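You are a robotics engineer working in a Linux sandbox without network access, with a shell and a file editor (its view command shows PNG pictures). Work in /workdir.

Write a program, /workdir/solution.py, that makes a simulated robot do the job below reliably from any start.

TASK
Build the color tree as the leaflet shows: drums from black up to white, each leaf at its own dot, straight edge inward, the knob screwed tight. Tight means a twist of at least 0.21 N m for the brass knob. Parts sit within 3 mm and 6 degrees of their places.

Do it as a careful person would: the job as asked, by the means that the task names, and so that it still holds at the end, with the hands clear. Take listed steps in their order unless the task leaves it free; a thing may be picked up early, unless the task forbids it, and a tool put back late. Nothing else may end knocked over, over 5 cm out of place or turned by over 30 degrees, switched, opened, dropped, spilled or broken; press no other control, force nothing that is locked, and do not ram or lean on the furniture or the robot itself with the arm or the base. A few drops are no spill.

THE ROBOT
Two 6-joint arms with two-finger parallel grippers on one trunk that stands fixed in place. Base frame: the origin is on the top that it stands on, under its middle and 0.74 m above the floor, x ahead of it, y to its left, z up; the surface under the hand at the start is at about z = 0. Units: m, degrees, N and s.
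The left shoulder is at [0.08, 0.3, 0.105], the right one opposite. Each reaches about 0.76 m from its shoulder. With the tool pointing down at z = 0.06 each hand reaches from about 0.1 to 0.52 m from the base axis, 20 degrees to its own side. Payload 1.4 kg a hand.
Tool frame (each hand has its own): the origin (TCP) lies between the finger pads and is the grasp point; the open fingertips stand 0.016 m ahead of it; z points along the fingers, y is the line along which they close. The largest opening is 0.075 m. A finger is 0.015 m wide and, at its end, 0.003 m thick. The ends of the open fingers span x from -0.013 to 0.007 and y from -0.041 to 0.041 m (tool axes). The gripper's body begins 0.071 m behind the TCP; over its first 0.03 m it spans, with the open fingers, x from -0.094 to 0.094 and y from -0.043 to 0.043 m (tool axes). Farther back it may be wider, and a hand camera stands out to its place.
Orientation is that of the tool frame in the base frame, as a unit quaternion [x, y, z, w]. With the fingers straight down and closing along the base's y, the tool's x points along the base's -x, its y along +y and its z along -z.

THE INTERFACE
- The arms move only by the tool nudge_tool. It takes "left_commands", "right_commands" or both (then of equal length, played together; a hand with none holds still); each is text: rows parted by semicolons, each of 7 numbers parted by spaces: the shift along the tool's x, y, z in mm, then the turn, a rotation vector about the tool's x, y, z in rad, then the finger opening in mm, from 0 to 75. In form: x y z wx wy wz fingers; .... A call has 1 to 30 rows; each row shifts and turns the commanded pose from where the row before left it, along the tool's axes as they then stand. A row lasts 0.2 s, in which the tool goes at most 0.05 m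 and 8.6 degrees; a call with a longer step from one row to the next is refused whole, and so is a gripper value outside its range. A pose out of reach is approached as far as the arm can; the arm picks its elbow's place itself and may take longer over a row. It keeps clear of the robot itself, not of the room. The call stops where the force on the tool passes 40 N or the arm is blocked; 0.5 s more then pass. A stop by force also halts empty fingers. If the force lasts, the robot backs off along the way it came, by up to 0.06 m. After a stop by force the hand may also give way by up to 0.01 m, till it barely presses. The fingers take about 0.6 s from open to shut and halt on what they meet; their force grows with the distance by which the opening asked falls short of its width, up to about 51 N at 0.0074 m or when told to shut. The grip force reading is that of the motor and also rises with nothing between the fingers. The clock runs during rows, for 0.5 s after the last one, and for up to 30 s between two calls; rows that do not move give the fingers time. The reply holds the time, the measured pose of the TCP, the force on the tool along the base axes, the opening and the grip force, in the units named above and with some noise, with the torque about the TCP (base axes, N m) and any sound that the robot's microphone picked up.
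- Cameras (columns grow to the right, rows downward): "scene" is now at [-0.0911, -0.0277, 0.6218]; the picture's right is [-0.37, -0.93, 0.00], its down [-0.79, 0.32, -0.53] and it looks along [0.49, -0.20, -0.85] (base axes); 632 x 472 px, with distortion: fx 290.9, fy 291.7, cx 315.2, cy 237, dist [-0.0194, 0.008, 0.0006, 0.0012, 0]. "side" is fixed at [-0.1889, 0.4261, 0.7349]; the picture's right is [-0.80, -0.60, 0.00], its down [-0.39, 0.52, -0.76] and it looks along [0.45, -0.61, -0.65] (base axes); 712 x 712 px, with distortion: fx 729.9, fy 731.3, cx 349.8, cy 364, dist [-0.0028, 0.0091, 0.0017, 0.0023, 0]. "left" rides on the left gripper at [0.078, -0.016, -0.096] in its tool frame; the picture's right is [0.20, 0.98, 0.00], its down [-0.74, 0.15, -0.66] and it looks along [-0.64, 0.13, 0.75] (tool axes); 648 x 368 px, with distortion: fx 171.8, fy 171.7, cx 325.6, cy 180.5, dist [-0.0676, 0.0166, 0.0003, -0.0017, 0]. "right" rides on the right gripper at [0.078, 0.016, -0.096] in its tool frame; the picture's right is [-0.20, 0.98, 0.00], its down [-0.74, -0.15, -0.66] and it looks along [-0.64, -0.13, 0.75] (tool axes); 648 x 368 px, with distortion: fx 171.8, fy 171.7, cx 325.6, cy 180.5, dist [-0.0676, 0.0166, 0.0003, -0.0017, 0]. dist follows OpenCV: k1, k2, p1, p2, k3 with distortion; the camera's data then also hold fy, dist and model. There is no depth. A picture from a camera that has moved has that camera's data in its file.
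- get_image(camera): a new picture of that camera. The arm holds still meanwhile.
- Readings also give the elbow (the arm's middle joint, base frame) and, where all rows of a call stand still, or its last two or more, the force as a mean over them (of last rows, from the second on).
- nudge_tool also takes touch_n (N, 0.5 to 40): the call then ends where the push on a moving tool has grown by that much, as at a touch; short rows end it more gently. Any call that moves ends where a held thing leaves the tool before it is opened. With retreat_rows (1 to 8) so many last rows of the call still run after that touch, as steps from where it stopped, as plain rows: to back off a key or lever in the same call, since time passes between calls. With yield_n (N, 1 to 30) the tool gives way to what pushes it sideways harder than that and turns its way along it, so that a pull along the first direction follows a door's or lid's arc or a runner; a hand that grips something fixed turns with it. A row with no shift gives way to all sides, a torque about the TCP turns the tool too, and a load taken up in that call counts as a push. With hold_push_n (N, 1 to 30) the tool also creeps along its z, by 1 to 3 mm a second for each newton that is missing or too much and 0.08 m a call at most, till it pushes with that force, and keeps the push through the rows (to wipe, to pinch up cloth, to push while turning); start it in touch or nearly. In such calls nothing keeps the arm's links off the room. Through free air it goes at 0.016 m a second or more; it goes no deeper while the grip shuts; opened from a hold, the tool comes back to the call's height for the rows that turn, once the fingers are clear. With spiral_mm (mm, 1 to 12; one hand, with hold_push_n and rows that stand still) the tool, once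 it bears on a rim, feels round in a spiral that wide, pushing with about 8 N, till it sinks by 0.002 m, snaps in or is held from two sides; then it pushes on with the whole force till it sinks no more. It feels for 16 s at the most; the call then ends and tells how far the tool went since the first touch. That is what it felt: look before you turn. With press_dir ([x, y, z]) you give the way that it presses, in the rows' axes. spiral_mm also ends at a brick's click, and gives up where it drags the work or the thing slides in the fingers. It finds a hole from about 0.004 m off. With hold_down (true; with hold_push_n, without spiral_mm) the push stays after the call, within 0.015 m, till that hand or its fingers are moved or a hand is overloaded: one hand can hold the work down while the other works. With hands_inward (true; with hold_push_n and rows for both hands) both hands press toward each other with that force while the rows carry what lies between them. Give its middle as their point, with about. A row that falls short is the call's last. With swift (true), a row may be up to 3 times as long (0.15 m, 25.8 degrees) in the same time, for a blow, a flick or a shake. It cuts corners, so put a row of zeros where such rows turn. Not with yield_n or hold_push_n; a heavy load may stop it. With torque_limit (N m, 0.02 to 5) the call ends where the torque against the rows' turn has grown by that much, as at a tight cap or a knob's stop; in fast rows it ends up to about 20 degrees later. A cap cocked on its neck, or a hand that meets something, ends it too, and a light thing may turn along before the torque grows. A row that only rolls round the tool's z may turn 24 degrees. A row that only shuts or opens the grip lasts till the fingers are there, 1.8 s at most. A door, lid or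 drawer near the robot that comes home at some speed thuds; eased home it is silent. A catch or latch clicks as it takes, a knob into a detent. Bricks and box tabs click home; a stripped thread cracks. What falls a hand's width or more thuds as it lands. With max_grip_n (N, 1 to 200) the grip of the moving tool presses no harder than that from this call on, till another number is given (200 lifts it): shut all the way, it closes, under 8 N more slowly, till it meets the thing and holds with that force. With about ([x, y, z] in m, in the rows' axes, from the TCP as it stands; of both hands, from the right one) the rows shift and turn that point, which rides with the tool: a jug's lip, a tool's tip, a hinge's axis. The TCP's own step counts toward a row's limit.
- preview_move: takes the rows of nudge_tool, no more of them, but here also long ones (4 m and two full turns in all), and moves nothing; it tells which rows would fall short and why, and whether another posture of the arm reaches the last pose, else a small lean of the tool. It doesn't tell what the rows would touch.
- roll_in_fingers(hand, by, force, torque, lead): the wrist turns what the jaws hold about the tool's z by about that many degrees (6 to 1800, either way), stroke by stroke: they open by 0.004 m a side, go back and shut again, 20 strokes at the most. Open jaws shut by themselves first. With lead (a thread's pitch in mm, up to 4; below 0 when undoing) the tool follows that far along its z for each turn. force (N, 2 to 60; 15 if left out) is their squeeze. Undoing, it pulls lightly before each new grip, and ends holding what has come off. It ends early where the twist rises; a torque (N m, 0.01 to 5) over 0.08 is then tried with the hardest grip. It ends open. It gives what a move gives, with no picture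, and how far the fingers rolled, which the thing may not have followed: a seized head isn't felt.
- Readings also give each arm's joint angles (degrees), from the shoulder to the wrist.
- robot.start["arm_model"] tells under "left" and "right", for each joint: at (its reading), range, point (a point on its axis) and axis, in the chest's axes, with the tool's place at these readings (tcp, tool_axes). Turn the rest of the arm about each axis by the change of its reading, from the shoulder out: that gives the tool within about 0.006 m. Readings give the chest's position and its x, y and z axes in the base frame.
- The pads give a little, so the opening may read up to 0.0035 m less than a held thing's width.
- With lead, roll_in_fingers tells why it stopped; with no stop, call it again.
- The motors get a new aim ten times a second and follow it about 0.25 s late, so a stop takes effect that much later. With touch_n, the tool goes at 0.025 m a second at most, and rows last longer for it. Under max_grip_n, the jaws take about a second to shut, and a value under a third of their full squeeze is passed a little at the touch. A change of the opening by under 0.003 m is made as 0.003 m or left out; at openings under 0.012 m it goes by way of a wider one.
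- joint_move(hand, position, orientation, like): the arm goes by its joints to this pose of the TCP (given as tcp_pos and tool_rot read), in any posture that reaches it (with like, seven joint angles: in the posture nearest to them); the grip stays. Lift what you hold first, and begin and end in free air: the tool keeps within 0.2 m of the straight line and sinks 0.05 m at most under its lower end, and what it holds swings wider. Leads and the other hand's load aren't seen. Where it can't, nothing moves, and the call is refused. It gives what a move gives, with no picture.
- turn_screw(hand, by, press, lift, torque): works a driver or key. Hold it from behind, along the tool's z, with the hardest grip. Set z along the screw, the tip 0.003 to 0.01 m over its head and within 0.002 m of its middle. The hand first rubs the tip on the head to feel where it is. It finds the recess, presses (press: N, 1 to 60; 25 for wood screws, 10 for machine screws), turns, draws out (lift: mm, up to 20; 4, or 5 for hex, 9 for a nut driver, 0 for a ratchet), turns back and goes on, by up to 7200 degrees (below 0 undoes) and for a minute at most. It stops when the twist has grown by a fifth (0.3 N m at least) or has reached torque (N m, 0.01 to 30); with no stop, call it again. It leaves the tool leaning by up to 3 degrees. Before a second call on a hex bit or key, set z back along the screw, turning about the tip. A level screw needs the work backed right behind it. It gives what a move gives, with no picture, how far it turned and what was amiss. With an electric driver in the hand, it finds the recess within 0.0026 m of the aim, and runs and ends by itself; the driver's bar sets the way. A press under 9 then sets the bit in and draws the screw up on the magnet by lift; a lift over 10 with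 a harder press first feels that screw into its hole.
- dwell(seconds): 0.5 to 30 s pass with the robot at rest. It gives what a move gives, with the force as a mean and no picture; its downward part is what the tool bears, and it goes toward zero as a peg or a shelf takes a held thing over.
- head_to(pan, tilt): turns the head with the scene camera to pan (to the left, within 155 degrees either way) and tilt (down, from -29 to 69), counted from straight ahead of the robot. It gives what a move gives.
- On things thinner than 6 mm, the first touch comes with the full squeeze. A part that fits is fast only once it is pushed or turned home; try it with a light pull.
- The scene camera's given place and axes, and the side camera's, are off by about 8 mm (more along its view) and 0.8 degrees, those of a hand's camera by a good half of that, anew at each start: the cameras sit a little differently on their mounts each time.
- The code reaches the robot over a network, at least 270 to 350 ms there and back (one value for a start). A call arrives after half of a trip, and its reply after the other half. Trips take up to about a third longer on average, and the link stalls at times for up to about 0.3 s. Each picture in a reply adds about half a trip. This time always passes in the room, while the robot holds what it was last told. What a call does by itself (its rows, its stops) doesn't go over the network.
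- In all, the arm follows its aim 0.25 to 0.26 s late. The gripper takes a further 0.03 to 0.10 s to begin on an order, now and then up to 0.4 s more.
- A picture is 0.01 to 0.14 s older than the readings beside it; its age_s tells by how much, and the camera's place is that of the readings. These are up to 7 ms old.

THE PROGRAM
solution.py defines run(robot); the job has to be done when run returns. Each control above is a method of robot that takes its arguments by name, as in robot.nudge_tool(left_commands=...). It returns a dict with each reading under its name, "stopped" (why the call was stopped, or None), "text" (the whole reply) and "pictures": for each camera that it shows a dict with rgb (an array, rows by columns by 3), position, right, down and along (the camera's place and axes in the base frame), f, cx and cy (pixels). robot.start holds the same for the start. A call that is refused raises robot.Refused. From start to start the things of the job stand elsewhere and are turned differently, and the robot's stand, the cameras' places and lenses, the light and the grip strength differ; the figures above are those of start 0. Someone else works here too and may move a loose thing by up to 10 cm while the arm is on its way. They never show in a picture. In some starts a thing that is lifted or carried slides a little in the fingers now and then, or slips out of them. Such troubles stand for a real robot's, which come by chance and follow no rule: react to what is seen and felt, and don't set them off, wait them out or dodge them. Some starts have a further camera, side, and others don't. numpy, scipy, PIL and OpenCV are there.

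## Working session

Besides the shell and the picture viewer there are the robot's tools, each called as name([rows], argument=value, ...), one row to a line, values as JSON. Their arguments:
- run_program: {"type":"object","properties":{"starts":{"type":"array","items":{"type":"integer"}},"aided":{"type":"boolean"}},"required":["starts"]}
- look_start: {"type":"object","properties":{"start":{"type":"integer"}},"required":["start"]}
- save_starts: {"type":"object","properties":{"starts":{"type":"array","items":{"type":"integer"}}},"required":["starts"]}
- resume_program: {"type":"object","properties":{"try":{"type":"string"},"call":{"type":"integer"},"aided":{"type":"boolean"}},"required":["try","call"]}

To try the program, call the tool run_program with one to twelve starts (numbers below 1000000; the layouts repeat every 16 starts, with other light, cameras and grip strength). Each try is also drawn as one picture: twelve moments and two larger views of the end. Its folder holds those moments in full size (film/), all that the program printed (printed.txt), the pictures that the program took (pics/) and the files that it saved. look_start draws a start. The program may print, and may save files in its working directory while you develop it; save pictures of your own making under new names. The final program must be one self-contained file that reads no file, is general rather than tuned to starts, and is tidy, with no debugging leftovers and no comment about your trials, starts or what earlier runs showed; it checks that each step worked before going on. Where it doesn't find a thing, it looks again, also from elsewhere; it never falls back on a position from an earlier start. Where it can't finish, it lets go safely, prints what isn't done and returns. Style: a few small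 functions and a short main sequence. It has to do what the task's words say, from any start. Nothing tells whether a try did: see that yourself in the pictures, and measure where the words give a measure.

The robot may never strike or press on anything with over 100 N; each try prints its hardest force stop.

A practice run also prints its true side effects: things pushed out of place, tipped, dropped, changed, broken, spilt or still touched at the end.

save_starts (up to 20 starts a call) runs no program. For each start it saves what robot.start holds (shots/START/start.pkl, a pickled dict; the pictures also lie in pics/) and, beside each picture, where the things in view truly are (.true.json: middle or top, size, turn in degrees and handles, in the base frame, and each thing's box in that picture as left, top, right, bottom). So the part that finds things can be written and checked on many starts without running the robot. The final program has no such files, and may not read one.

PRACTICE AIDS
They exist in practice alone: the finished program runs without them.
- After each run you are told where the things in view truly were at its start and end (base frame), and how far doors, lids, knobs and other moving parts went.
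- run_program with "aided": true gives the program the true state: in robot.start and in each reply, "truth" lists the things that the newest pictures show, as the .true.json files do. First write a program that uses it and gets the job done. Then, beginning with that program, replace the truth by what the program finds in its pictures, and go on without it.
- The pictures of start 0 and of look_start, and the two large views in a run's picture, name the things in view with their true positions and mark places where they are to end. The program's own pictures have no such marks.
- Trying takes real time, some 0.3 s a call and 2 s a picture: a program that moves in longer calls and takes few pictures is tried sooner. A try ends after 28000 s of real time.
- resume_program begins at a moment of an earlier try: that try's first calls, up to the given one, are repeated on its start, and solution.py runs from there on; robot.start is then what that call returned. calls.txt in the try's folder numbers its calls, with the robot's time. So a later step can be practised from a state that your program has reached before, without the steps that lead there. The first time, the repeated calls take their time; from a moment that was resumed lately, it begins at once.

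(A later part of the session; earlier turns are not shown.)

```bash
cd /workdir && wc -l src/* && cat src/h1_find.py | head -260
```

```text
   133 src/a_geom.py
    93 src/b_arm.py
   183 src/c_view.py
   184 src/d_kit.py
    57 src/e_belief.py
   148 src/f_world.py
   276 src/g_motion.py
   189 src/h1_find.py
   105 src/h2_look.py
   113 src/h3_hand.py
   285 src/i_rounds.py
   246 src/j_leaves.py
   106 src/z_main.py
  2118 total
# ---------------------------------------------------------------- finding the things in a picture

OBLIQUE_EYE = np.array([.4, 0, .6])
LEAF_MIDDLE = np.array([CHIP_WIDTH, 0, LEAF_HEIGHT / 2])
FALLEN = spread([4, 7, 4], [5, 3, 5], LEAF_MIDDLE)


def scatter(tones):
    return np.abs(tones - np.median(tones, 1, keepdims=True)).sum(-1).mean(-1)


def tints(view, poses, points):
    """The two colour axes at a thing's points, with the grey table as white."""
    return (view.tones(poses, points) - view.white) * [0, 1, 1]


def likeness(view, poses, points, colour=WOOD):
    """From 0 to 1, how much the points have the hue of a colour."""
    tint, hue = tints(view, poses, points), unit(chroma(colour))
    return np.clip((tint @ hue - 1.5 * length(np.cross(tint, hue))) / .15, 0, 1)


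def facing_eye(view, spots):
    return pose(spots, turn(Z, bearing(place(view.pose) - spots)))


def combined(poses, changes):
    return (poses[:, None] @ changes).reshape(-1, 4, 4)


def foot_chances(world, view):
    """Poses of the foot and their scores: first by its rim, then by the dots that its leaves leave in sight."""
    poses = facing_eye(view, world.open_spots(view, .005, FOOT_TOP))
    rims = view.scan(Round(FOOT_RADIUS, FOOT_TOP, .001, 0, WOOD).outline(OBLIQUE_EYE), poses, .006)
    solids = [solid for name in world.on("foot") for solid in KIT[name].solids(world.belief.values[name])]
    poses = combined(poses[np.argsort(-rims)[:1]], flat(0, 0, np.arange(0, 360, 4)))
    shifts, dots = flat(*grid(*[np.arange(-.009, .01, .003)] * 2)), KIT["foot"].outline(None)[::2]
    scores = [view.scan(dots[~shadowed(apply(inv(where), place(view.pose)), dots[:, :3], solids)], where @ shifts, .004)
              for where in poses]
    return combined(poses, shifts), np.ravel(scores) + rims.max(initial=0) - .72


def leaflet_chances(world, view):
    poses = combined(pose(world.open_spots(view, .009)), flat(0, 0, np.arange(-24, 25, 4)))
    poses = poses[place(poses)[:, 0] > place(world.where("foot"))[0]]
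    return poses, view.scan(KIT["leaflet"].outline(None), poses, .007) - .3


def holder_chances(world, view):
    (deep, wide), top = Holder.half, Holder.height
    fronts = pose(world.open_spots(view, .004, top))
    fronts = fronts[likeness(view, fronts, [(0, -.005, top), (0, .005, top)]).min(1) > .5]
    poses = combined(fronts, flat(0, 0, np.arange(-60, 61, 3)) @ pose(X * (deep - .008)))
    poses = poses[likeness(view, poses, [(.009 - deep, y, top) for y in (-.08, -.04, .04, .08)]).mean(1) > .6]
    rim = np.vstack([line((-deep, -wide, 0), (-deep, wide, 0), -X, 8)]
                    + [line((-deep, side * wide, 0), (0, side * wide, 0), side * Y, 4) for side in (1, -1)])
    inner, outer = (np.array([likeness(view, poses, rim[:, :3] + way * rim[:, 6:9] + z * Z) for z in (0, top)])
                    for way in (-.005, .005))
    return poses, inner.mean((0, 2)) - outer.min(0).mean(1) - .68


def hole_mark(view, poses, part):
    """How much darker the middle of a part's top is than the rest of it."""
    top, middle = (view.tones(poses, ring(Z * part.height, radius, 8)[:, :3]) for radius in (.6 * part.radius, .002))
    return top[..., 0].min(1) - middle[..., 0].min(1)


def round_chances(world, view, name):
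    """A drum is known by the dark hole in its plain top, the disc and the knob by their colour."""
    part = KIT[name]
    top = ring(Z * part.height, .6 * part.radius, 8)[:, :3]
    poses = facing_eye(view, world.open_spots(view, .003, part.height))
    mark = hole_mark(view, poses, part).clip(None, .7) if name in DRUMS else .7 * likeness(view, poses, top).mean(1)
    poses, mark, outline = poses[mark > .1], mark[mark > .1], part.outline(OBLIQUE_EYE)
    around = outline[:32, :3] + .008 * outline[:32, 6:9]
    unrest = .5 * scatter(view.tones(poses, top)) + .4 * scatter(view.tones(poses, around) * [.3, 1, 1])
    amid_wood = likeness(view, poses, around).mean(1)
    return poses, view.scan(outline, poses, .0035) + .4 * (mark - amid_wood) - unrest - .6


def rolled_chances(world, view, name):
    """A round part that has slipped out of a hand may lie on its side: its outline is tried on each blob."""
    part = KIT[name]
    spots = pose(world.open_spots(view, .004, part.radius))
    inner, outer = (view.tones(spots, ring(Z * part.radius, way * part.radius, 12)[:, :3]) for way in (.5, 1.9))
    contrast = np.percentile(length(inner.mean(1, keepdims=True) - outer), 25, axis=1) - .5 * scatter(outer)
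    spots, poses = place(spots)[np.argsort(-contrast)], []
    while len(spots) and len(poses) < 36:
        poses += list(facing_eye(view, spots[0]) @ flat(0, 0, np.arange(-165, 0, 30)) @ part.lying)
        spots = spots[length(spots - spots[0]) > .03]
    fits = [view.fit(world.outline(view, name, where), where, rolled(name, 5, 12), 2) for where in poses]
    found = [view.pose @ fit.seen for fit in fits]
    poses = [flat(*apply(where, part.middle)[:2], yaw(where)) @ part.lying for where in found]
    return np.reshape(poses, (-1, 4, 4)), np.array([fit.score / max(fit.count, 45) - .33 for fit in fits])


def rolled(name, mm, degrees):
    return spread([mm, .2, mm], [.1, degrees, 0], KIT[name].middle)


def leaf_chances(world, view, hue):
    """A leaf that has slipped out of a hand lies on the table, on either face, and may be propped on something."""
    leaf, spots = KIT[hue], world.open_spots(view, .005)
    spots = pose(spots[(spots[:, 1] > min(world.across) - .1) & (spots[:, 1] < max(world.across) + .1)])
    if not len(spots):
        return spots, np.zeros(0)
    inner, outer = (likeness(view, spots, ring(np.zeros(3), radius, 8)[:, :3], leaf.colour) for radius in (.015, .09))
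    poses = combined(spots[np.argsort(outer.mean(1) - inner.mean(1))[:300]], flat(0, 0, np.arange(0, 360, 6)))
    face, along, across = grid([90, -90], [0, 12, -12], [0, 15, -15])
    rests = pose(turn=turn(X, face + along) @ turn(Z, across)) @ pose(-LEAF_MIDDLE)
    rests = raised(rests, LEAF_HALF - apply(rests, leaf.corners)[..., 2].min(1))
    outline = leaf.outline(Y)[::2]
    outline[:, [1, 7]] = 0
    scores = np.array([view.scan(outline, poses @ rest, .006) for rest in rests])
    poses = (poses[scores.argmax(1)] @ rests)[np.argsort(-scores.max(1))[:8]]
    fits = [view.fit(world.outline(view, hue, where), where, FALLEN) for where in poses]
    return poses, np.array([fit.score / max(fit.count, 70) - .24 for fit in fits])


def chances(world, view, name):
    """Poses at which the view may show a thing, and their scores, which are above 0 where it does."""
    if isinstance(KIT[name], Round):
        poses, scores = round_chances(world, view, name)
        upright = scores.max(initial=0) > 0 or name not in world.handled
        return (poses, scores) if upright else rolled_chances(world, view, name)
    if name in HUES:
        return leaf_chances(world, view, name)
    return {"foot": foot_chances, "leaflet": leaflet_chances}.get(name, holder_chances)(world, view)


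def adopt(world, view, name, where):
    """Believes that a thing is where a picture shows it, as far as that camera's pose can be trusted."""
    ground = flat(*place(where)[:2], yaw(where))
    seen = inv(view.pose) @ ground

    def on_table(get):
        eye = world.where(view.camera + " eye", get)
        ray = place(eye @ pose(place(seen))) - place(eye)
        spot = place(eye) - ray * place(eye)[..., 2:] / ray[..., 2:]
        return pose(spot, turn(Z, yaw(eye @ seen))) @ inv(ground) @ where

    world.add(name, where, spread(0, 0))
    world.belief.redefine(name, on_table)
    if tilt(where) < 45:
        world.belief.loosen(name, spread([3, 3, .2], [.1, .1, 0 if name in STACK else 2.5]))
    else:
        world.belief.loosen(name, FALLEN if name in HUES else rolled(name, 3, 8))
    world.sight(view, name)
    if name == "foot":
        world.home = place(world.where(name))


def hue_votes(world, view):
    """For each place in the holders and each hue, how well the straight edge there shows that hue."""
    edge_points = line((0, 0, .02), (0, 0, .125), X, 20)[:, :3]
    leans, hues, votes = pose(turn=turn(X, np.arange(-6, 6.1, .5))), unit(chroma(list(HUES.values()))), []
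    for holder, place_in_holder in LEAF_PLACES:
        stand = world.where(holder) @ place_in_holder
        shown = view.colours(apply(stand, edge_points))[1] & ~world.hidden(view, apply(stand, edge_points - .003 * X))
        tint = tints(view, stand @ leans, edge_points)[:, shown, None]
        likeness = (tint * hues).sum(-1) - length(np.cross(tint, hues))
        votes.append((np.maximum(likeness, 0) / (length(tint) + .15)).sum(1).max(0) / len(edge_points))
    return np.array(votes)


def name_leaves(world, votes):
    for hue, index in zip(HUES, linear_sum_assignment(-votes.T)[1]):
        holder, place_in_holder = LEAF_PLACES[index]
        world.add(hue, place_in_holder, spread([1, .4, .5], [3, 1, .5]), holder)


def missing(world):
    return [name for name in KIT if name not in world.parent]


def recognise(world, view):
    """Adopts the missing things that a picture shows; the drums' names follow their brightness."""
    for name in missing(world):
        poses, scores = chances(world, view, name)
        debug_chances(world, view, name, poses, scores)  #DBG
        if scores.max(initial=0) > 0:
            adopt(world, view, name, poses[scores.argmax()])
            if name in DRUMS:
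                top = view.tones(world.where(name)[None], ring(Z * KIT[name].height, .011, 12)[:, :3])
                world.shade.setdefault(name, np.median(top[..., 0]) - view.white[0])
        elif name == "foot":
            return
```

```bash
cd /workdir && cat dev/t82.py; echo ------; cat dev/t83.py; echo -----; cat /tmp/a.txt | head -30; cat /tmp/sm.sh; cat fin.sh; cat mk.sh; ps aux | grep python | head
```

```text
from lib import *
V=load_views('032_start114')
for n in range(33,47):
    w,view=restore(V[n]);t=time.time();p,s=rolled_chances(w,view,'light grey');c=apply(p,KIT['light grey'].middle);ok=length(c-[.104,-.178,.019])<.02
    print(n,view.camera,'true',s[ok].max(initial=-9).round(2),yaw(p[ok][s[ok].argmax()]).round() if ok.any() else '','false',s[~ok].max(initial=-9).round(2),c[~ok][s[~ok].argmax()],round(time.time()-t,1))
w,view=restore(V[35]);p,s=rolled_chances(w,view,'light grey');adopt(w,view,'light grey',p[s.argmax()]);w.fence_in()
Arm.may_approach=lambda *a:True
for a in w.arms.values(): a.angles=REST
try: a,g,_,_=gathering_grip(w,'light grey');print(a.side,180-tilt(w.where('light grey')@g),best_handover(a,'light grey',g,.038)[1])
except Trouble as e: print(e)
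------
from lib import *
w=fake_world(4);Arm.may_approach=lambda *a:True
for name in ('white','knob','disc'):
  for side in SIDE: print(name,side,[best_handover(w.arms[side],name,g,sp)[1] for _,g,sp,_ in list(side_grips(name))[::2]])
for run in ('032_start112','032_start118','032_start123','032_start117'):
    V=load_views(run);out=[]
    for n in [n for n,v in V.items() if v['camera']=='scene' and n>60][::6]+[60,61,90]:
        w,view=restore(V[n]);out.append([round(float(rolled_chances(w,view,k)[1].max(initial=-9)),2) for k in ('dark grey',)])
    print(run,*out)
-----
for n in "$@"; do timeout 500 python3 dev/smoke.py $n 2>&1 | grep -v "tight\|aside" | tail -4 | cut -c1-200; done
#!/bin/bash
# ./fin.sh [out] : the clean, self-contained program
cat src/[a-z]*_*.py | grep -v '#DBG' > ${1:-solution.py}; python3 -m py_compile ${1:-solution.py}
#!/bin/bash
# ./mk.sh dev/xxx.py : debug build with an experiment main (dev/full.py = whole job)
cat src/[a-z]*_*.py dev/layouts.py dev/dbg.py "$@" > solution.py; python3 -m py_compile solution.py
agent    15989  0.0  0.0   7696  3228 ?        S    21:18   0:00 timeout 300 python3 dev/t83.py
agent    16043  0.0  0.0   4320  2664 ?        S    21:20   0:00 grep python
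```

```bash
cd /workdir && kill 15993; cat src/a_geom.py src/b_arm.py src/c_view.py
```

```text
"""Builds the colour tree: drums, leaves, top disc and brass knob."""
import contextlib
import itertools

import cv2
import numpy as np
from scipy.optimize import linear_sum_assignment
from scipy.spatial.transform import Rotation

# ---------------------------------------------------------------- geometry

X, Y, Z = np.eye(3)
SLABS = np.array([X, Y, Z, (X + Y) / 2 ** .5, (X - Y) / 2 ** .5])


def pose(place=(0, 0, 0), turn=np.eye(3)):
    out = np.zeros(np.broadcast_shapes(np.shape(place)[:-1], turn.shape[:-2]) + (4, 4))
    out[..., :3, :3], out[..., :3, 3], out[..., 3, 3] = turn, place, 1
    return out


def turn(axis, degrees):
    angle = np.radians(degrees)[..., None, None]
    cross = np.array([[0, -axis[2], axis[1]], [axis[2], 0, -axis[0]], [-axis[1], axis[0], 0]])
    return np.eye(3) + np.sin(angle) * cross + (1 - np.cos(angle)) * (cross @ cross)


def flat(x, y, yaw=0.0, z=0.0):
    return pose(np.stack(np.broadcast_arrays(x, y, z), -1), turn(Z, yaw))


def motion(v):
    """The pose for a shift v[:3] and a rotation vector v[3:]."""
    return pose(v[..., :3], Rotation.from_rotvec(v[..., 3:]).as_matrix())


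def vector(t):
    return np.concatenate([t[..., :3, 3], Rotation.from_matrix(t[..., :3, :3]).as_rotvec()], -1)


def inv(t):
    return np.linalg.inv(t)


def apply(t, points):
    shift = t[..., :3, 3] if np.ndim(points) == 1 else t[..., None, :3, 3]
    return np.asarray(points) @ np.swapaxes(t[..., :3, :3], -1, -2) + shift


def place(t):
    return t[..., :3, 3]


def bearing(v):
    return np.degrees(np.arctan2(v[..., 1], v[..., 0]))


def yaw(t):
    return bearing(t[..., :3, 0])


def tilt(t):
    return np.degrees(np.arccos(np.clip(t[..., 2, 2], -1, 1)))


def wrap(degrees):
    return (degrees + 180) % 360 - 180


def length(v):
    return np.linalg.norm(v, axis=-1)


def unit(v):
    return v / (length(v)[..., None] + 1e-12)


def grid(*ranges):
    """All combinations of the ranges' values, one array for each range."""
    return [values.ravel() for values in np.meshgrid(*ranges, indexing="ij")]


def raised(t, height):
    return pose(np.multiply.outer(height, Z)) @ t


def backed(t, way):
    return t @ pose(-way * Z)


def spread(mm, degrees, about=np.zeros(3)):
    """A pose covariance from standard deviations along the three axes and about them, through a point."""
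    root = np.eye(6)
    root[:3, 3:] = np.cross(about, np.eye(3)).T
    root *= np.r_[np.ones(3) * mm / 1000, np.radians(np.ones(3) * degrees)]
    return root @ root.T + 1e-14 * np.eye(6)


def block(low, high, frame=np.eye(4)):
    """A solid: the inverse of its middle's pose, and its half widths along the slab directions."""
    low, high = np.array(low, float), np.array(high, float)
    return inv(frame @ pose((low + high) / 2)), np.abs(SLABS) @ np.abs(high - low) / 2


def post(radius, low, high, frame=np.eye(4)):
    return inv(frame @ pose(Z * (low + high) / 2)), np.where(SLABS[:, 2], (high - low) / 2, radius)


def distance(points, solids):
    """How far each point lies outside the nearest solid."""
    nearest = np.full(points.shape[:-1], 1.0)
    for back, half in solids:
        outside = np.abs(apply(back, points) @ SLABS.T) - half
        level, upright = outside[..., [0, 1, 3, 4]].max(-1), outside[..., 2]
        gap = np.where((level > 0) & (upright > 0), np.hypot(level, upright), np.maximum(level, upright))
        nearest = np.minimum(nearest, gap)
    return nearest


def shadowed(eye, points, solids, centres=np.zeros((0, 3)), radii=0):
    """Which points are hidden from the eye by one of the solids or balls."""
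    rays = points - eye
    share = np.clip(rays @ (centres - eye).T / (rays ** 2).sum(1)[:, None], 0, 1)
    hidden = (length(eye + share[..., None] * rays[:, None] - centres) < radii).any(1)
    for back, half in solids:
        start = apply(back, points) @ SLABS.T
        ray = apply(back, eye) @ SLABS.T - start + 1e-12
        a, b = (-half - start) / ray, (half - start) / ray
        enter, leave = np.minimum(a, b).max(1), np.maximum(a, b).min(1)
        hidden |= (enter < 1) & (leave > np.maximum(enter, .01))
    return hidden


# ---------------------------------------------------------------- the arms' kinematics and bodies

SIDE = {"left": 1, "right": -1}
OTHER = {"left": "right", "right": "left"}
LIMITS = np.array([[-148, 173], [-88, 118], [20, 175], [-88, 88], [8, 172], [-118, 118]], float)
UPPER_ARM, FOREARM, WRIST, TCP = .264, np.array([.245, .06]), .0739, np.array([.044, 0, .1664])
LINK_BALLS = {0: [(0, 0, -60, 56), (5, 0, 0, 56)],
              1: [(0, 0, 55, 38), (0, 0, 110, 38), (0, 0, 160, 48), (0, 0, 210, 56)],
              2: [(0, 0, 0, 60), (-45, 0, 40, 56)] + [(-60, 0, z, 38) for z in (100, 150, 200)],
              3: [(0, 0, 0, 46), (0, 0, 40, 46)],
              4: [(0, 0, 0, 46), (0, 0, 40, 40)]}
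HAND_BALLS = [(x, y, -88, 29) for x in (-18, -66) for y in (-22, 22)] + [(25, 0, -112, 20), (55, 0, -110, 18)]
FINGER_BALLS = [(3, 2, 12, 4), (-5, 2, 12, 4), (1, 3, 1, 6), (-13, 2, 1, 6), (-2, 6, -16, 10), (-22, 4, -16, 10),
                (-9, 11, -42, 18), (-42, 8, -46, 17)]
NO_BALLS = np.zeros((0, 4))
HEAD_POLE = [post(.055, 0, .11), post(.03, 0, .7, pose(.08 * Z, turn(Y, -14)))]
STANDS = HEAD_POLE + [solid for y in (.3, -.3) for solid in (block((.005, y - .115, 0), (.125, y + .115, .058)),
                                                             post(.06, 0, .145, pose((.06, y, 0))))]


def arm_base(side):
    return np.array([.06, .3 * SIDE[side], .105])


def tool(spot, heading, lean):
    """A tool pose with level jaws whose fingers lean from straight down toward the heading."""
    return pose(spot, turn(Z, heading) @ turn(Y, 180 - lean))


def links(side, q):
    """The frames of the six joints, each after its turn, and of the tool."""
    s, q = SIDE[side], np.moveaxis(q, -1, 0)
    steps = [pose(arm_base(side), turn(Z, -s * q[0])), pose(.02 * X, turn(Y, q[1])),
             pose(UPPER_ARM * Z, turn(Y, q[2])), pose((-FOREARM[1], 0, FOREARM[0]), turn(Y, q[3])),
             pose(WRIST * Z, turn(X, s * (90 - q[4]))), pose(turn=turn(Z, -s * q[5])), pose(TCP)]
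    frames = [steps[0]]
    for step in steps[1:]:
        frames.append(frames[-1] @ step)
    return frames


def joints(side, t):
    """The joint angles for tool poses; out of reach, the elbow's angle falls below its range."""
    s, x, z = SIDE[side], t[..., :3, 0], t[..., :3, 2]
    wrist = apply(t, -TCP) - arm_base(side)
    out = unit(wrist * [1, 1, 0])
    pitch = np.arctan2((z * out).sum(-1), z[..., 2]) % (2 * np.pi)
    ahead = (wrist * out).sum(-1) - .02 - WRIST * np.sin(pitch)
    above = wrist[..., 2] - WRIST * np.cos(pitch)
    fore = length(FOREARM)
    cosine = (ahead ** 2 + above ** 2 - UPPER_ARM ** 2 - fore ** 2) / (2 * UPPER_ARM * fore)
    bend = np.arccos(np.clip(cosine, -1, 1))
    shoulder = np.arctan2(ahead, above) - np.arctan2(fore * np.sin(bend), UPPER_ARM + fore * np.cos(bend))
    elbow = bend + np.arctan2(FOREARM[1], FOREARM[0]) - np.maximum(cosine - 1, 0)
    hinge = out * np.cos(pitch)[..., None] - Z * np.sin(pitch)[..., None]
    roll = np.arctan2((x * np.cross(z, hinge)).sum(-1), (x * hinge).sum(-1))
    swing = np.arcsin(np.clip((z * np.cross(Z, out)).sum(-1), -1, 1))
    return np.degrees(np.stack([-s * np.radians(bearing(out)), shoulder, elbow, pitch - shoulder - elbow,
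                                np.pi / 2 + s * swing, -s * roll], -1))


def slack(q):
    """Degrees left to the nearest joint limit; the axis of the first joint counts as a limit for the wrist."""
    pitches = np.radians(np.cumsum(q[..., 1:4], -1))
    ahead = np.sin(pitches) @ [UPPER_ARM, FOREARM[0], WRIST] - FOREARM[1] * np.cos(pitches[..., 1])
    return np.minimum(np.minimum(q - LIMITS[:, 0], LIMITS[:, 1] - q).min(-1), 500 * ahead + 1)


def torques(side, frames, spot, force):
    """The torque (N m) of a force at a spot on each joint, in the sense of its angle."""
    axes = (-SIDE[side] * Z, Y, Y, Y, -SIDE[side] * X, -SIDE[side] * Z)
    return np.stack([(np.cross(spot - place(frame), force) * (frame[..., :3, :3] @ axis)).sum(-1)
                     for frame, axis in zip(frames, axes)], -1)


def weight_torques(side, q):
    frames = links(side, q)
    spots = [place(frame) for frame in frames]
    masses = [(1, .8, (spots[1] + spots[2]) / 2), (2, 1, (spots[2] + spots[3]) / 2), (3, .4, spots[4]),
              (5, .9, apply(frames[5], .05 * Z))]
    return sum(torques(side, frames, spot, -9.8 * mass * Z) * (np.arange(6) <= link) for link, mass, spot in masses)


def body(side, q, opening, load=NO_BALLS):
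    """The arm as balls (x, y, z, radius); load holds further balls in the tool frame."""
    fingers = [(x, sign * (y + opening / 2), z, r) for x, y, z, r in FINGER_BALLS for sign in (1, -1)]
    hand = np.array(HAND_BALLS + [(78, -16 * SIDE[side], -96, 19)] + fingers) / 1000
    groups = {link: np.array(balls) / 1000 for link, balls in LINK_BALLS.items()} | {6: np.vstack([hand, load])}
    frames = links(side, q)
    centres = np.concatenate([apply(frames[link], balls[:, :3]) for link, balls in groups.items()], -2)
    return centres, np.concatenate([balls[:, 3] for balls in groups.values()])


# ---------------------------------------------------------------- fitting outlines to pictures

def tone(rgb):
    """Brightness and two colour axes on a log scale, so that steps hardly depend on the light."""
    return np.log(np.asarray(rgb, np.float32) + 20) @ np.float32([[.33, 1, .5], [.33, -1, .5], [.33, 0, -1]])


def chroma(rgb):
    return (tone(rgb) * [0, 1, 1]).round(2)


def edge(points, along, outward, step=(0, 0, 0), weight=1.0):
    """Outline samples: place, tangent, outward direction, expected step in tone inward, weight."""
    out = np.zeros((len(points), 13))
    out[:, :3], out[:, 3:6], out[:, 6:9] = points, unit(np.array(along, float)), unit(np.array(outward, float))
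    out[:, 9:12], out[:, 12] = unit(np.array(step, float)), weight
    return out


def line(a, b, outward, count, **more):
    share = (np.arange(count)[:, None] + .5) / count
    return edge(a + share * np.subtract(b, a), np.subtract(b, a), outward, **more)


def ring(centre, radius, count, **more):
    angle = (np.arange(count) + .5) * 2 * np.pi / count
    outward = np.stack([np.cos(angle), np.sin(angle), 0 * angle], 1)
    return edge(centre + radius * outward, np.cross(Z, outward), outward, **more)


class Fit:
    """A thing's pose in the camera frame, what the picture alone tells of it, and how well it matched."""

    def __init__(self, seen, information=None, pull=None, match=0, count=0, score=0):
        self.seen, self.information, self.pull = seen, information, pull
        self.match, self.count, self.score = match, count, score


class View:
    def __init__(self, picture):
        self.rgb = cv2.GaussianBlur(picture["rgb"].astype(np.float32), (0, 0), .6)
        self.tone = tone(self.rgb)
        self.focal = np.array([picture["f"], picture.get("fy", picture["f"])])
        self.centre = np.array([picture["cx"], picture["cy"]])
        self.dist = np.array(picture.get("dist", np.zeros(5)), float)
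        axes = np.array([picture["right"], picture["down"], picture["along"]], float).T
        self.given = pose(picture["position"], Rotation.from_matrix(axes).as_matrix())
        self.pose = self.given
        self.free = np.zeros(self.rgb.shape[:2], np.float32)
        self.free[2:-2, 2:-2] = 1

    def pixels(self, points):
        """Where points of the camera frame show; those far outside the view land off the picture."""
        xy = points[..., :2] / np.maximum(points[..., 2:], 1e-3)
        x, y = np.moveaxis(np.clip(xy, -4, 4), -1, 0)
        k1, k2, p1, p2, k3 = self.dist
        r = x * x + y * y
        gain = 1 + r * (k1 + r * (k2 + r * k3))
        u = x * gain + 2 * p1 * x * y + p2 * (r + 2 * x * x)
        v = y * gain + p1 * (r + 2 * y * y) + 2 * p2 * x * y
        return np.stack([u, v], -1) * self.focal + self.centre

    def read(self, image, uv):
        count = uv.size // 2
        rows = np.resize(uv.astype(np.float32), (count // 512 + 1, 512, 2))
        values = cv2.remap(image, rows, None, cv2.INTER_LINEAR).reshape(-1, *image.shape[2:])
        return values[:count].reshape(uv.shape[:-1] + image.shape[2:])

    def colours(self, points):
        """The colours at points of the base frame, and whether each is in sight."""
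        uv = self.pixels(apply(inv(self.pose), points))
        return self.read(self.rgb, uv), self.read(self.free, uv) > .99

    def cover(self, points, margin):
        """Leaves out the part of the picture that a convex body covers (points in the camera frame)."""
        hull = cv2.convexHull(self.pixels(points).round().astype(np.int32))
        cv2.fillConvexPoly(self.free, hull, 0)
        cv2.polylines(self.free, [hull], True, 0, 2 * margin + 1)

    def tones(self, poses, points):
        """The tones at a thing's points, for each of many poses of the thing."""
        parts = np.array_split(inv(self.pose) @ poses, len(poses) // 4000 + 1)
        return np.concatenate([self.read(self.tone, self.pixels(apply(seen, points))) for seen in parts])

    def scan(self, outline, poses, gap):
        """How well an outline shows at each of many poses, by the steps in tone across it."""
        inner, outer = (self.tones(poses, outline[:, :3] + way * outline[:, 6:9]) for way in (-gap, gap))
        size, signed = length(inner - outer), ((inner - outer) * outline[:, 9:12]).sum(-1)
        score = np.where(outline[:, 9:12].any(1), signed, size) / (size + .15)
        return (score * inner.any(-1) * outer.any(-1)).mean(1)

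    def lay(self, outline, seen):
        """An outline's pixels, outward normals, and the pixels' change with a small motion of the thing."""
        points = outline[:, :3]
        uv = self.pixels(apply(seen, points))
        slope = np.stack([self.pixels(apply(seen, points + 1e-5 * a)) - uv for a in (X, Y, Z)], 2) / 1e-5
        along = unit(np.einsum("nij,nj->ni", slope, outline[:, 3:6]))
        normal = along[:, ::-1] * [1, -1]
        normal *= np.sign(np.einsum("ni,nij,nj->n", normal, slope, outline[:, 6:9]) + 1e-9)[:, None]
        return uv, normal, np.concatenate([slope, np.cross(points[:, None], slope)], 2)

    def edge_maps(self, outline, uv, normal, reach, blur):
        """For each sample, how much the places around it look like its edge."""
        smooth = cv2.GaussianBlur(self.tone, (0, 0), blur)
        grid = np.stack(np.meshgrid(*[np.arange(-reach, reach + 1)] * 2), -1).reshape(-1, 2)
        at = uv[:, None] + grid
        gx, gy = (self.read(cv2.Sobel(smooth, -1, *d) * (blur + .6) / 3.2, at) for d in ((1, 0), (0, 1)))
        nx, ny = normal.astype(np.float32).T[:, :, None, None]
        across, along = -(gx * nx + gy * ny), np.linalg.norm(gx * ny - gy * nx, axis=2)
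        size = np.linalg.norm(across, axis=2)
        signed = np.einsum("npc,nc->np", across, outline[:, 9:12].astype(np.float32))
        score = np.where(outline[:, 9:12].any(1)[:, None], signed, size) - along
        return np.maximum(score / (size + along + .1), -.2) * (self.read(self.free, at) > .5)

    def search(self, outline, seen, doubt, keep):
        """The likeliest few poses within the doubt, by a random search that narrows."""
        uv, normal, slope = self.lay(outline, seen)
        root = np.linalg.cholesky(doubt)
        moves = (slope @ root).astype(np.float32)
        wide = np.percentile(np.linalg.norm(moves, axis=2), 90)
        reach = int(np.clip(3 * wide, 3, 45))
        maps = self.edge_maps(outline, uv, normal, reach, np.clip(wide / 8, .6, 1.3))
        rows = np.arange(len(outline))[:, None]
        chance = np.random.default_rng(0)
        tries = chance.normal(size=(int(np.clip(150 * wide ** 2, 1000, 12000)), 6)) * 1.2
        for narrow in (2.5, 1.5, 1, .6, 0):
            shift = np.clip(np.rint(moves @ tries.T.astype(np.float32)), -reach, reach).astype(int) + reach
            score = maps[rows, shift[:, 1] * (2 * reach + 1) + shift[:, 0]].sum(0) - .5 * (tries ** 2).sum(1)
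            order = np.argsort(-score)[:400]
            best = []
            while len(order) and len(best) < keep + 8 * narrow:
                best.append(tries[order[0]])
                apart = np.abs(shift[:, :, order] - shift[:, :, order[:1]]).sum(1).mean(0)
                order = order[apart > 1.5]
            jitter = chance.normal(size=(80, len(best), 6)) * chance.uniform(.3, 2, (80, len(best), 1))
            tries = np.vstack([best, (best + jitter * min(narrow / wide, .5)).reshape(-1, 6)])
        return [seen @ motion(root @ b) for b in best]

    def nearest_edges(self, outline, uv, normal, reach):
        """How far along its normal each sample's edge lies, and how clear that edge is."""
        offsets = np.arange(-reach - 1.5, reach + 1.51, .5)
        at = uv[:, None] + normal[:, None] * offsets[:, None]
        profile = self.read(self.rgb, at)
        size = np.linalg.norm(profile[:, :-2] - profile[:, 2:], axis=2)
        tones = tone(profile)
        step = tones[:, :-4] - tones[:, 4:]
        signed = np.einsum("npc,nc->np", step, outline[:, 9:12])
        clear = np.where(outline[:, 9:12].any(1)[:, None], signed, np.linalg.norm(step, axis=2))
        before, here, after = size[:, :-2], size[:, 1:-1], size[:, 2:]
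        clear = np.maximum(clear, 0) * (here > before) * (here >= after) * (self.read(self.free, at)[:, 2:-2] > .5)
        clear = clear ** 2 / (clear ** 2 + .05 ** 2) * (1 + .3 * np.minimum(clear, 1)) / 1.3
        pick = np.arange(len(uv)), (clear * np.exp(-.5 * (offsets[2:-2] / reach) ** 2)).argmax(1)
        finer = .25 * (before - after)[pick] / np.minimum((before - 2 * here + after)[pick], -1e-6)
        return offsets[2:-2][pick[1]] + np.clip(finer, -.3, .3), clear[pick]

    def refine(self, outline, seen, expected, doubt):
        firm = np.linalg.inv(doubt)
        for reach in (3, 2.5, 2, 1.5, 1.5, 1.5):
            uv, normal, slope = self.lay(outline, seen)
            gap, clear = self.nearest_edges(outline, uv, normal, reach)
            rows = np.einsum("ni,nij->nj", normal, slope)
            off, change = vector(inv(expected) @ seen), np.zeros(6)
            for _ in range(3):
                agree = clear / (1 + ((gap - rows @ change) / (.35 * reach)) ** 2) ** 2
                weight = agree * outline[:, 12] / .5 ** 2
                information = rows.T @ (rows * weight[:, None])
                change = np.linalg.solve(information + firm, rows.T @ (weight * gap) - firm @ off)
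            seen = seen @ motion(change)
        count = (self.read(self.free, uv) > .5).sum()
        pull = firm @ (off + change)
        fit = Fit(seen, information, pull, agree.sum() / max(count, 1), count, agree.sum() - .5 * (off + change) @ pull)
        fit.uv, fit.agree = uv, agree  #DBG
        return fit

    def fit(self, outline, where, doubt, keep=4):
        """Fits the outline of a thing that should be near a pose of the base frame."""
        expected = inv(self.pose) @ where
        if len(outline) < 8 or self.colours(apply(where, outline[:, :3]))[1].sum() < 8:
            return Fit(expected)
        fits = [self.refine(outline, seen, expected, doubt) for seen in self.search(outline, expected, doubt, keep)]
        return max(fits, key=lambda fit: fit.score)
```

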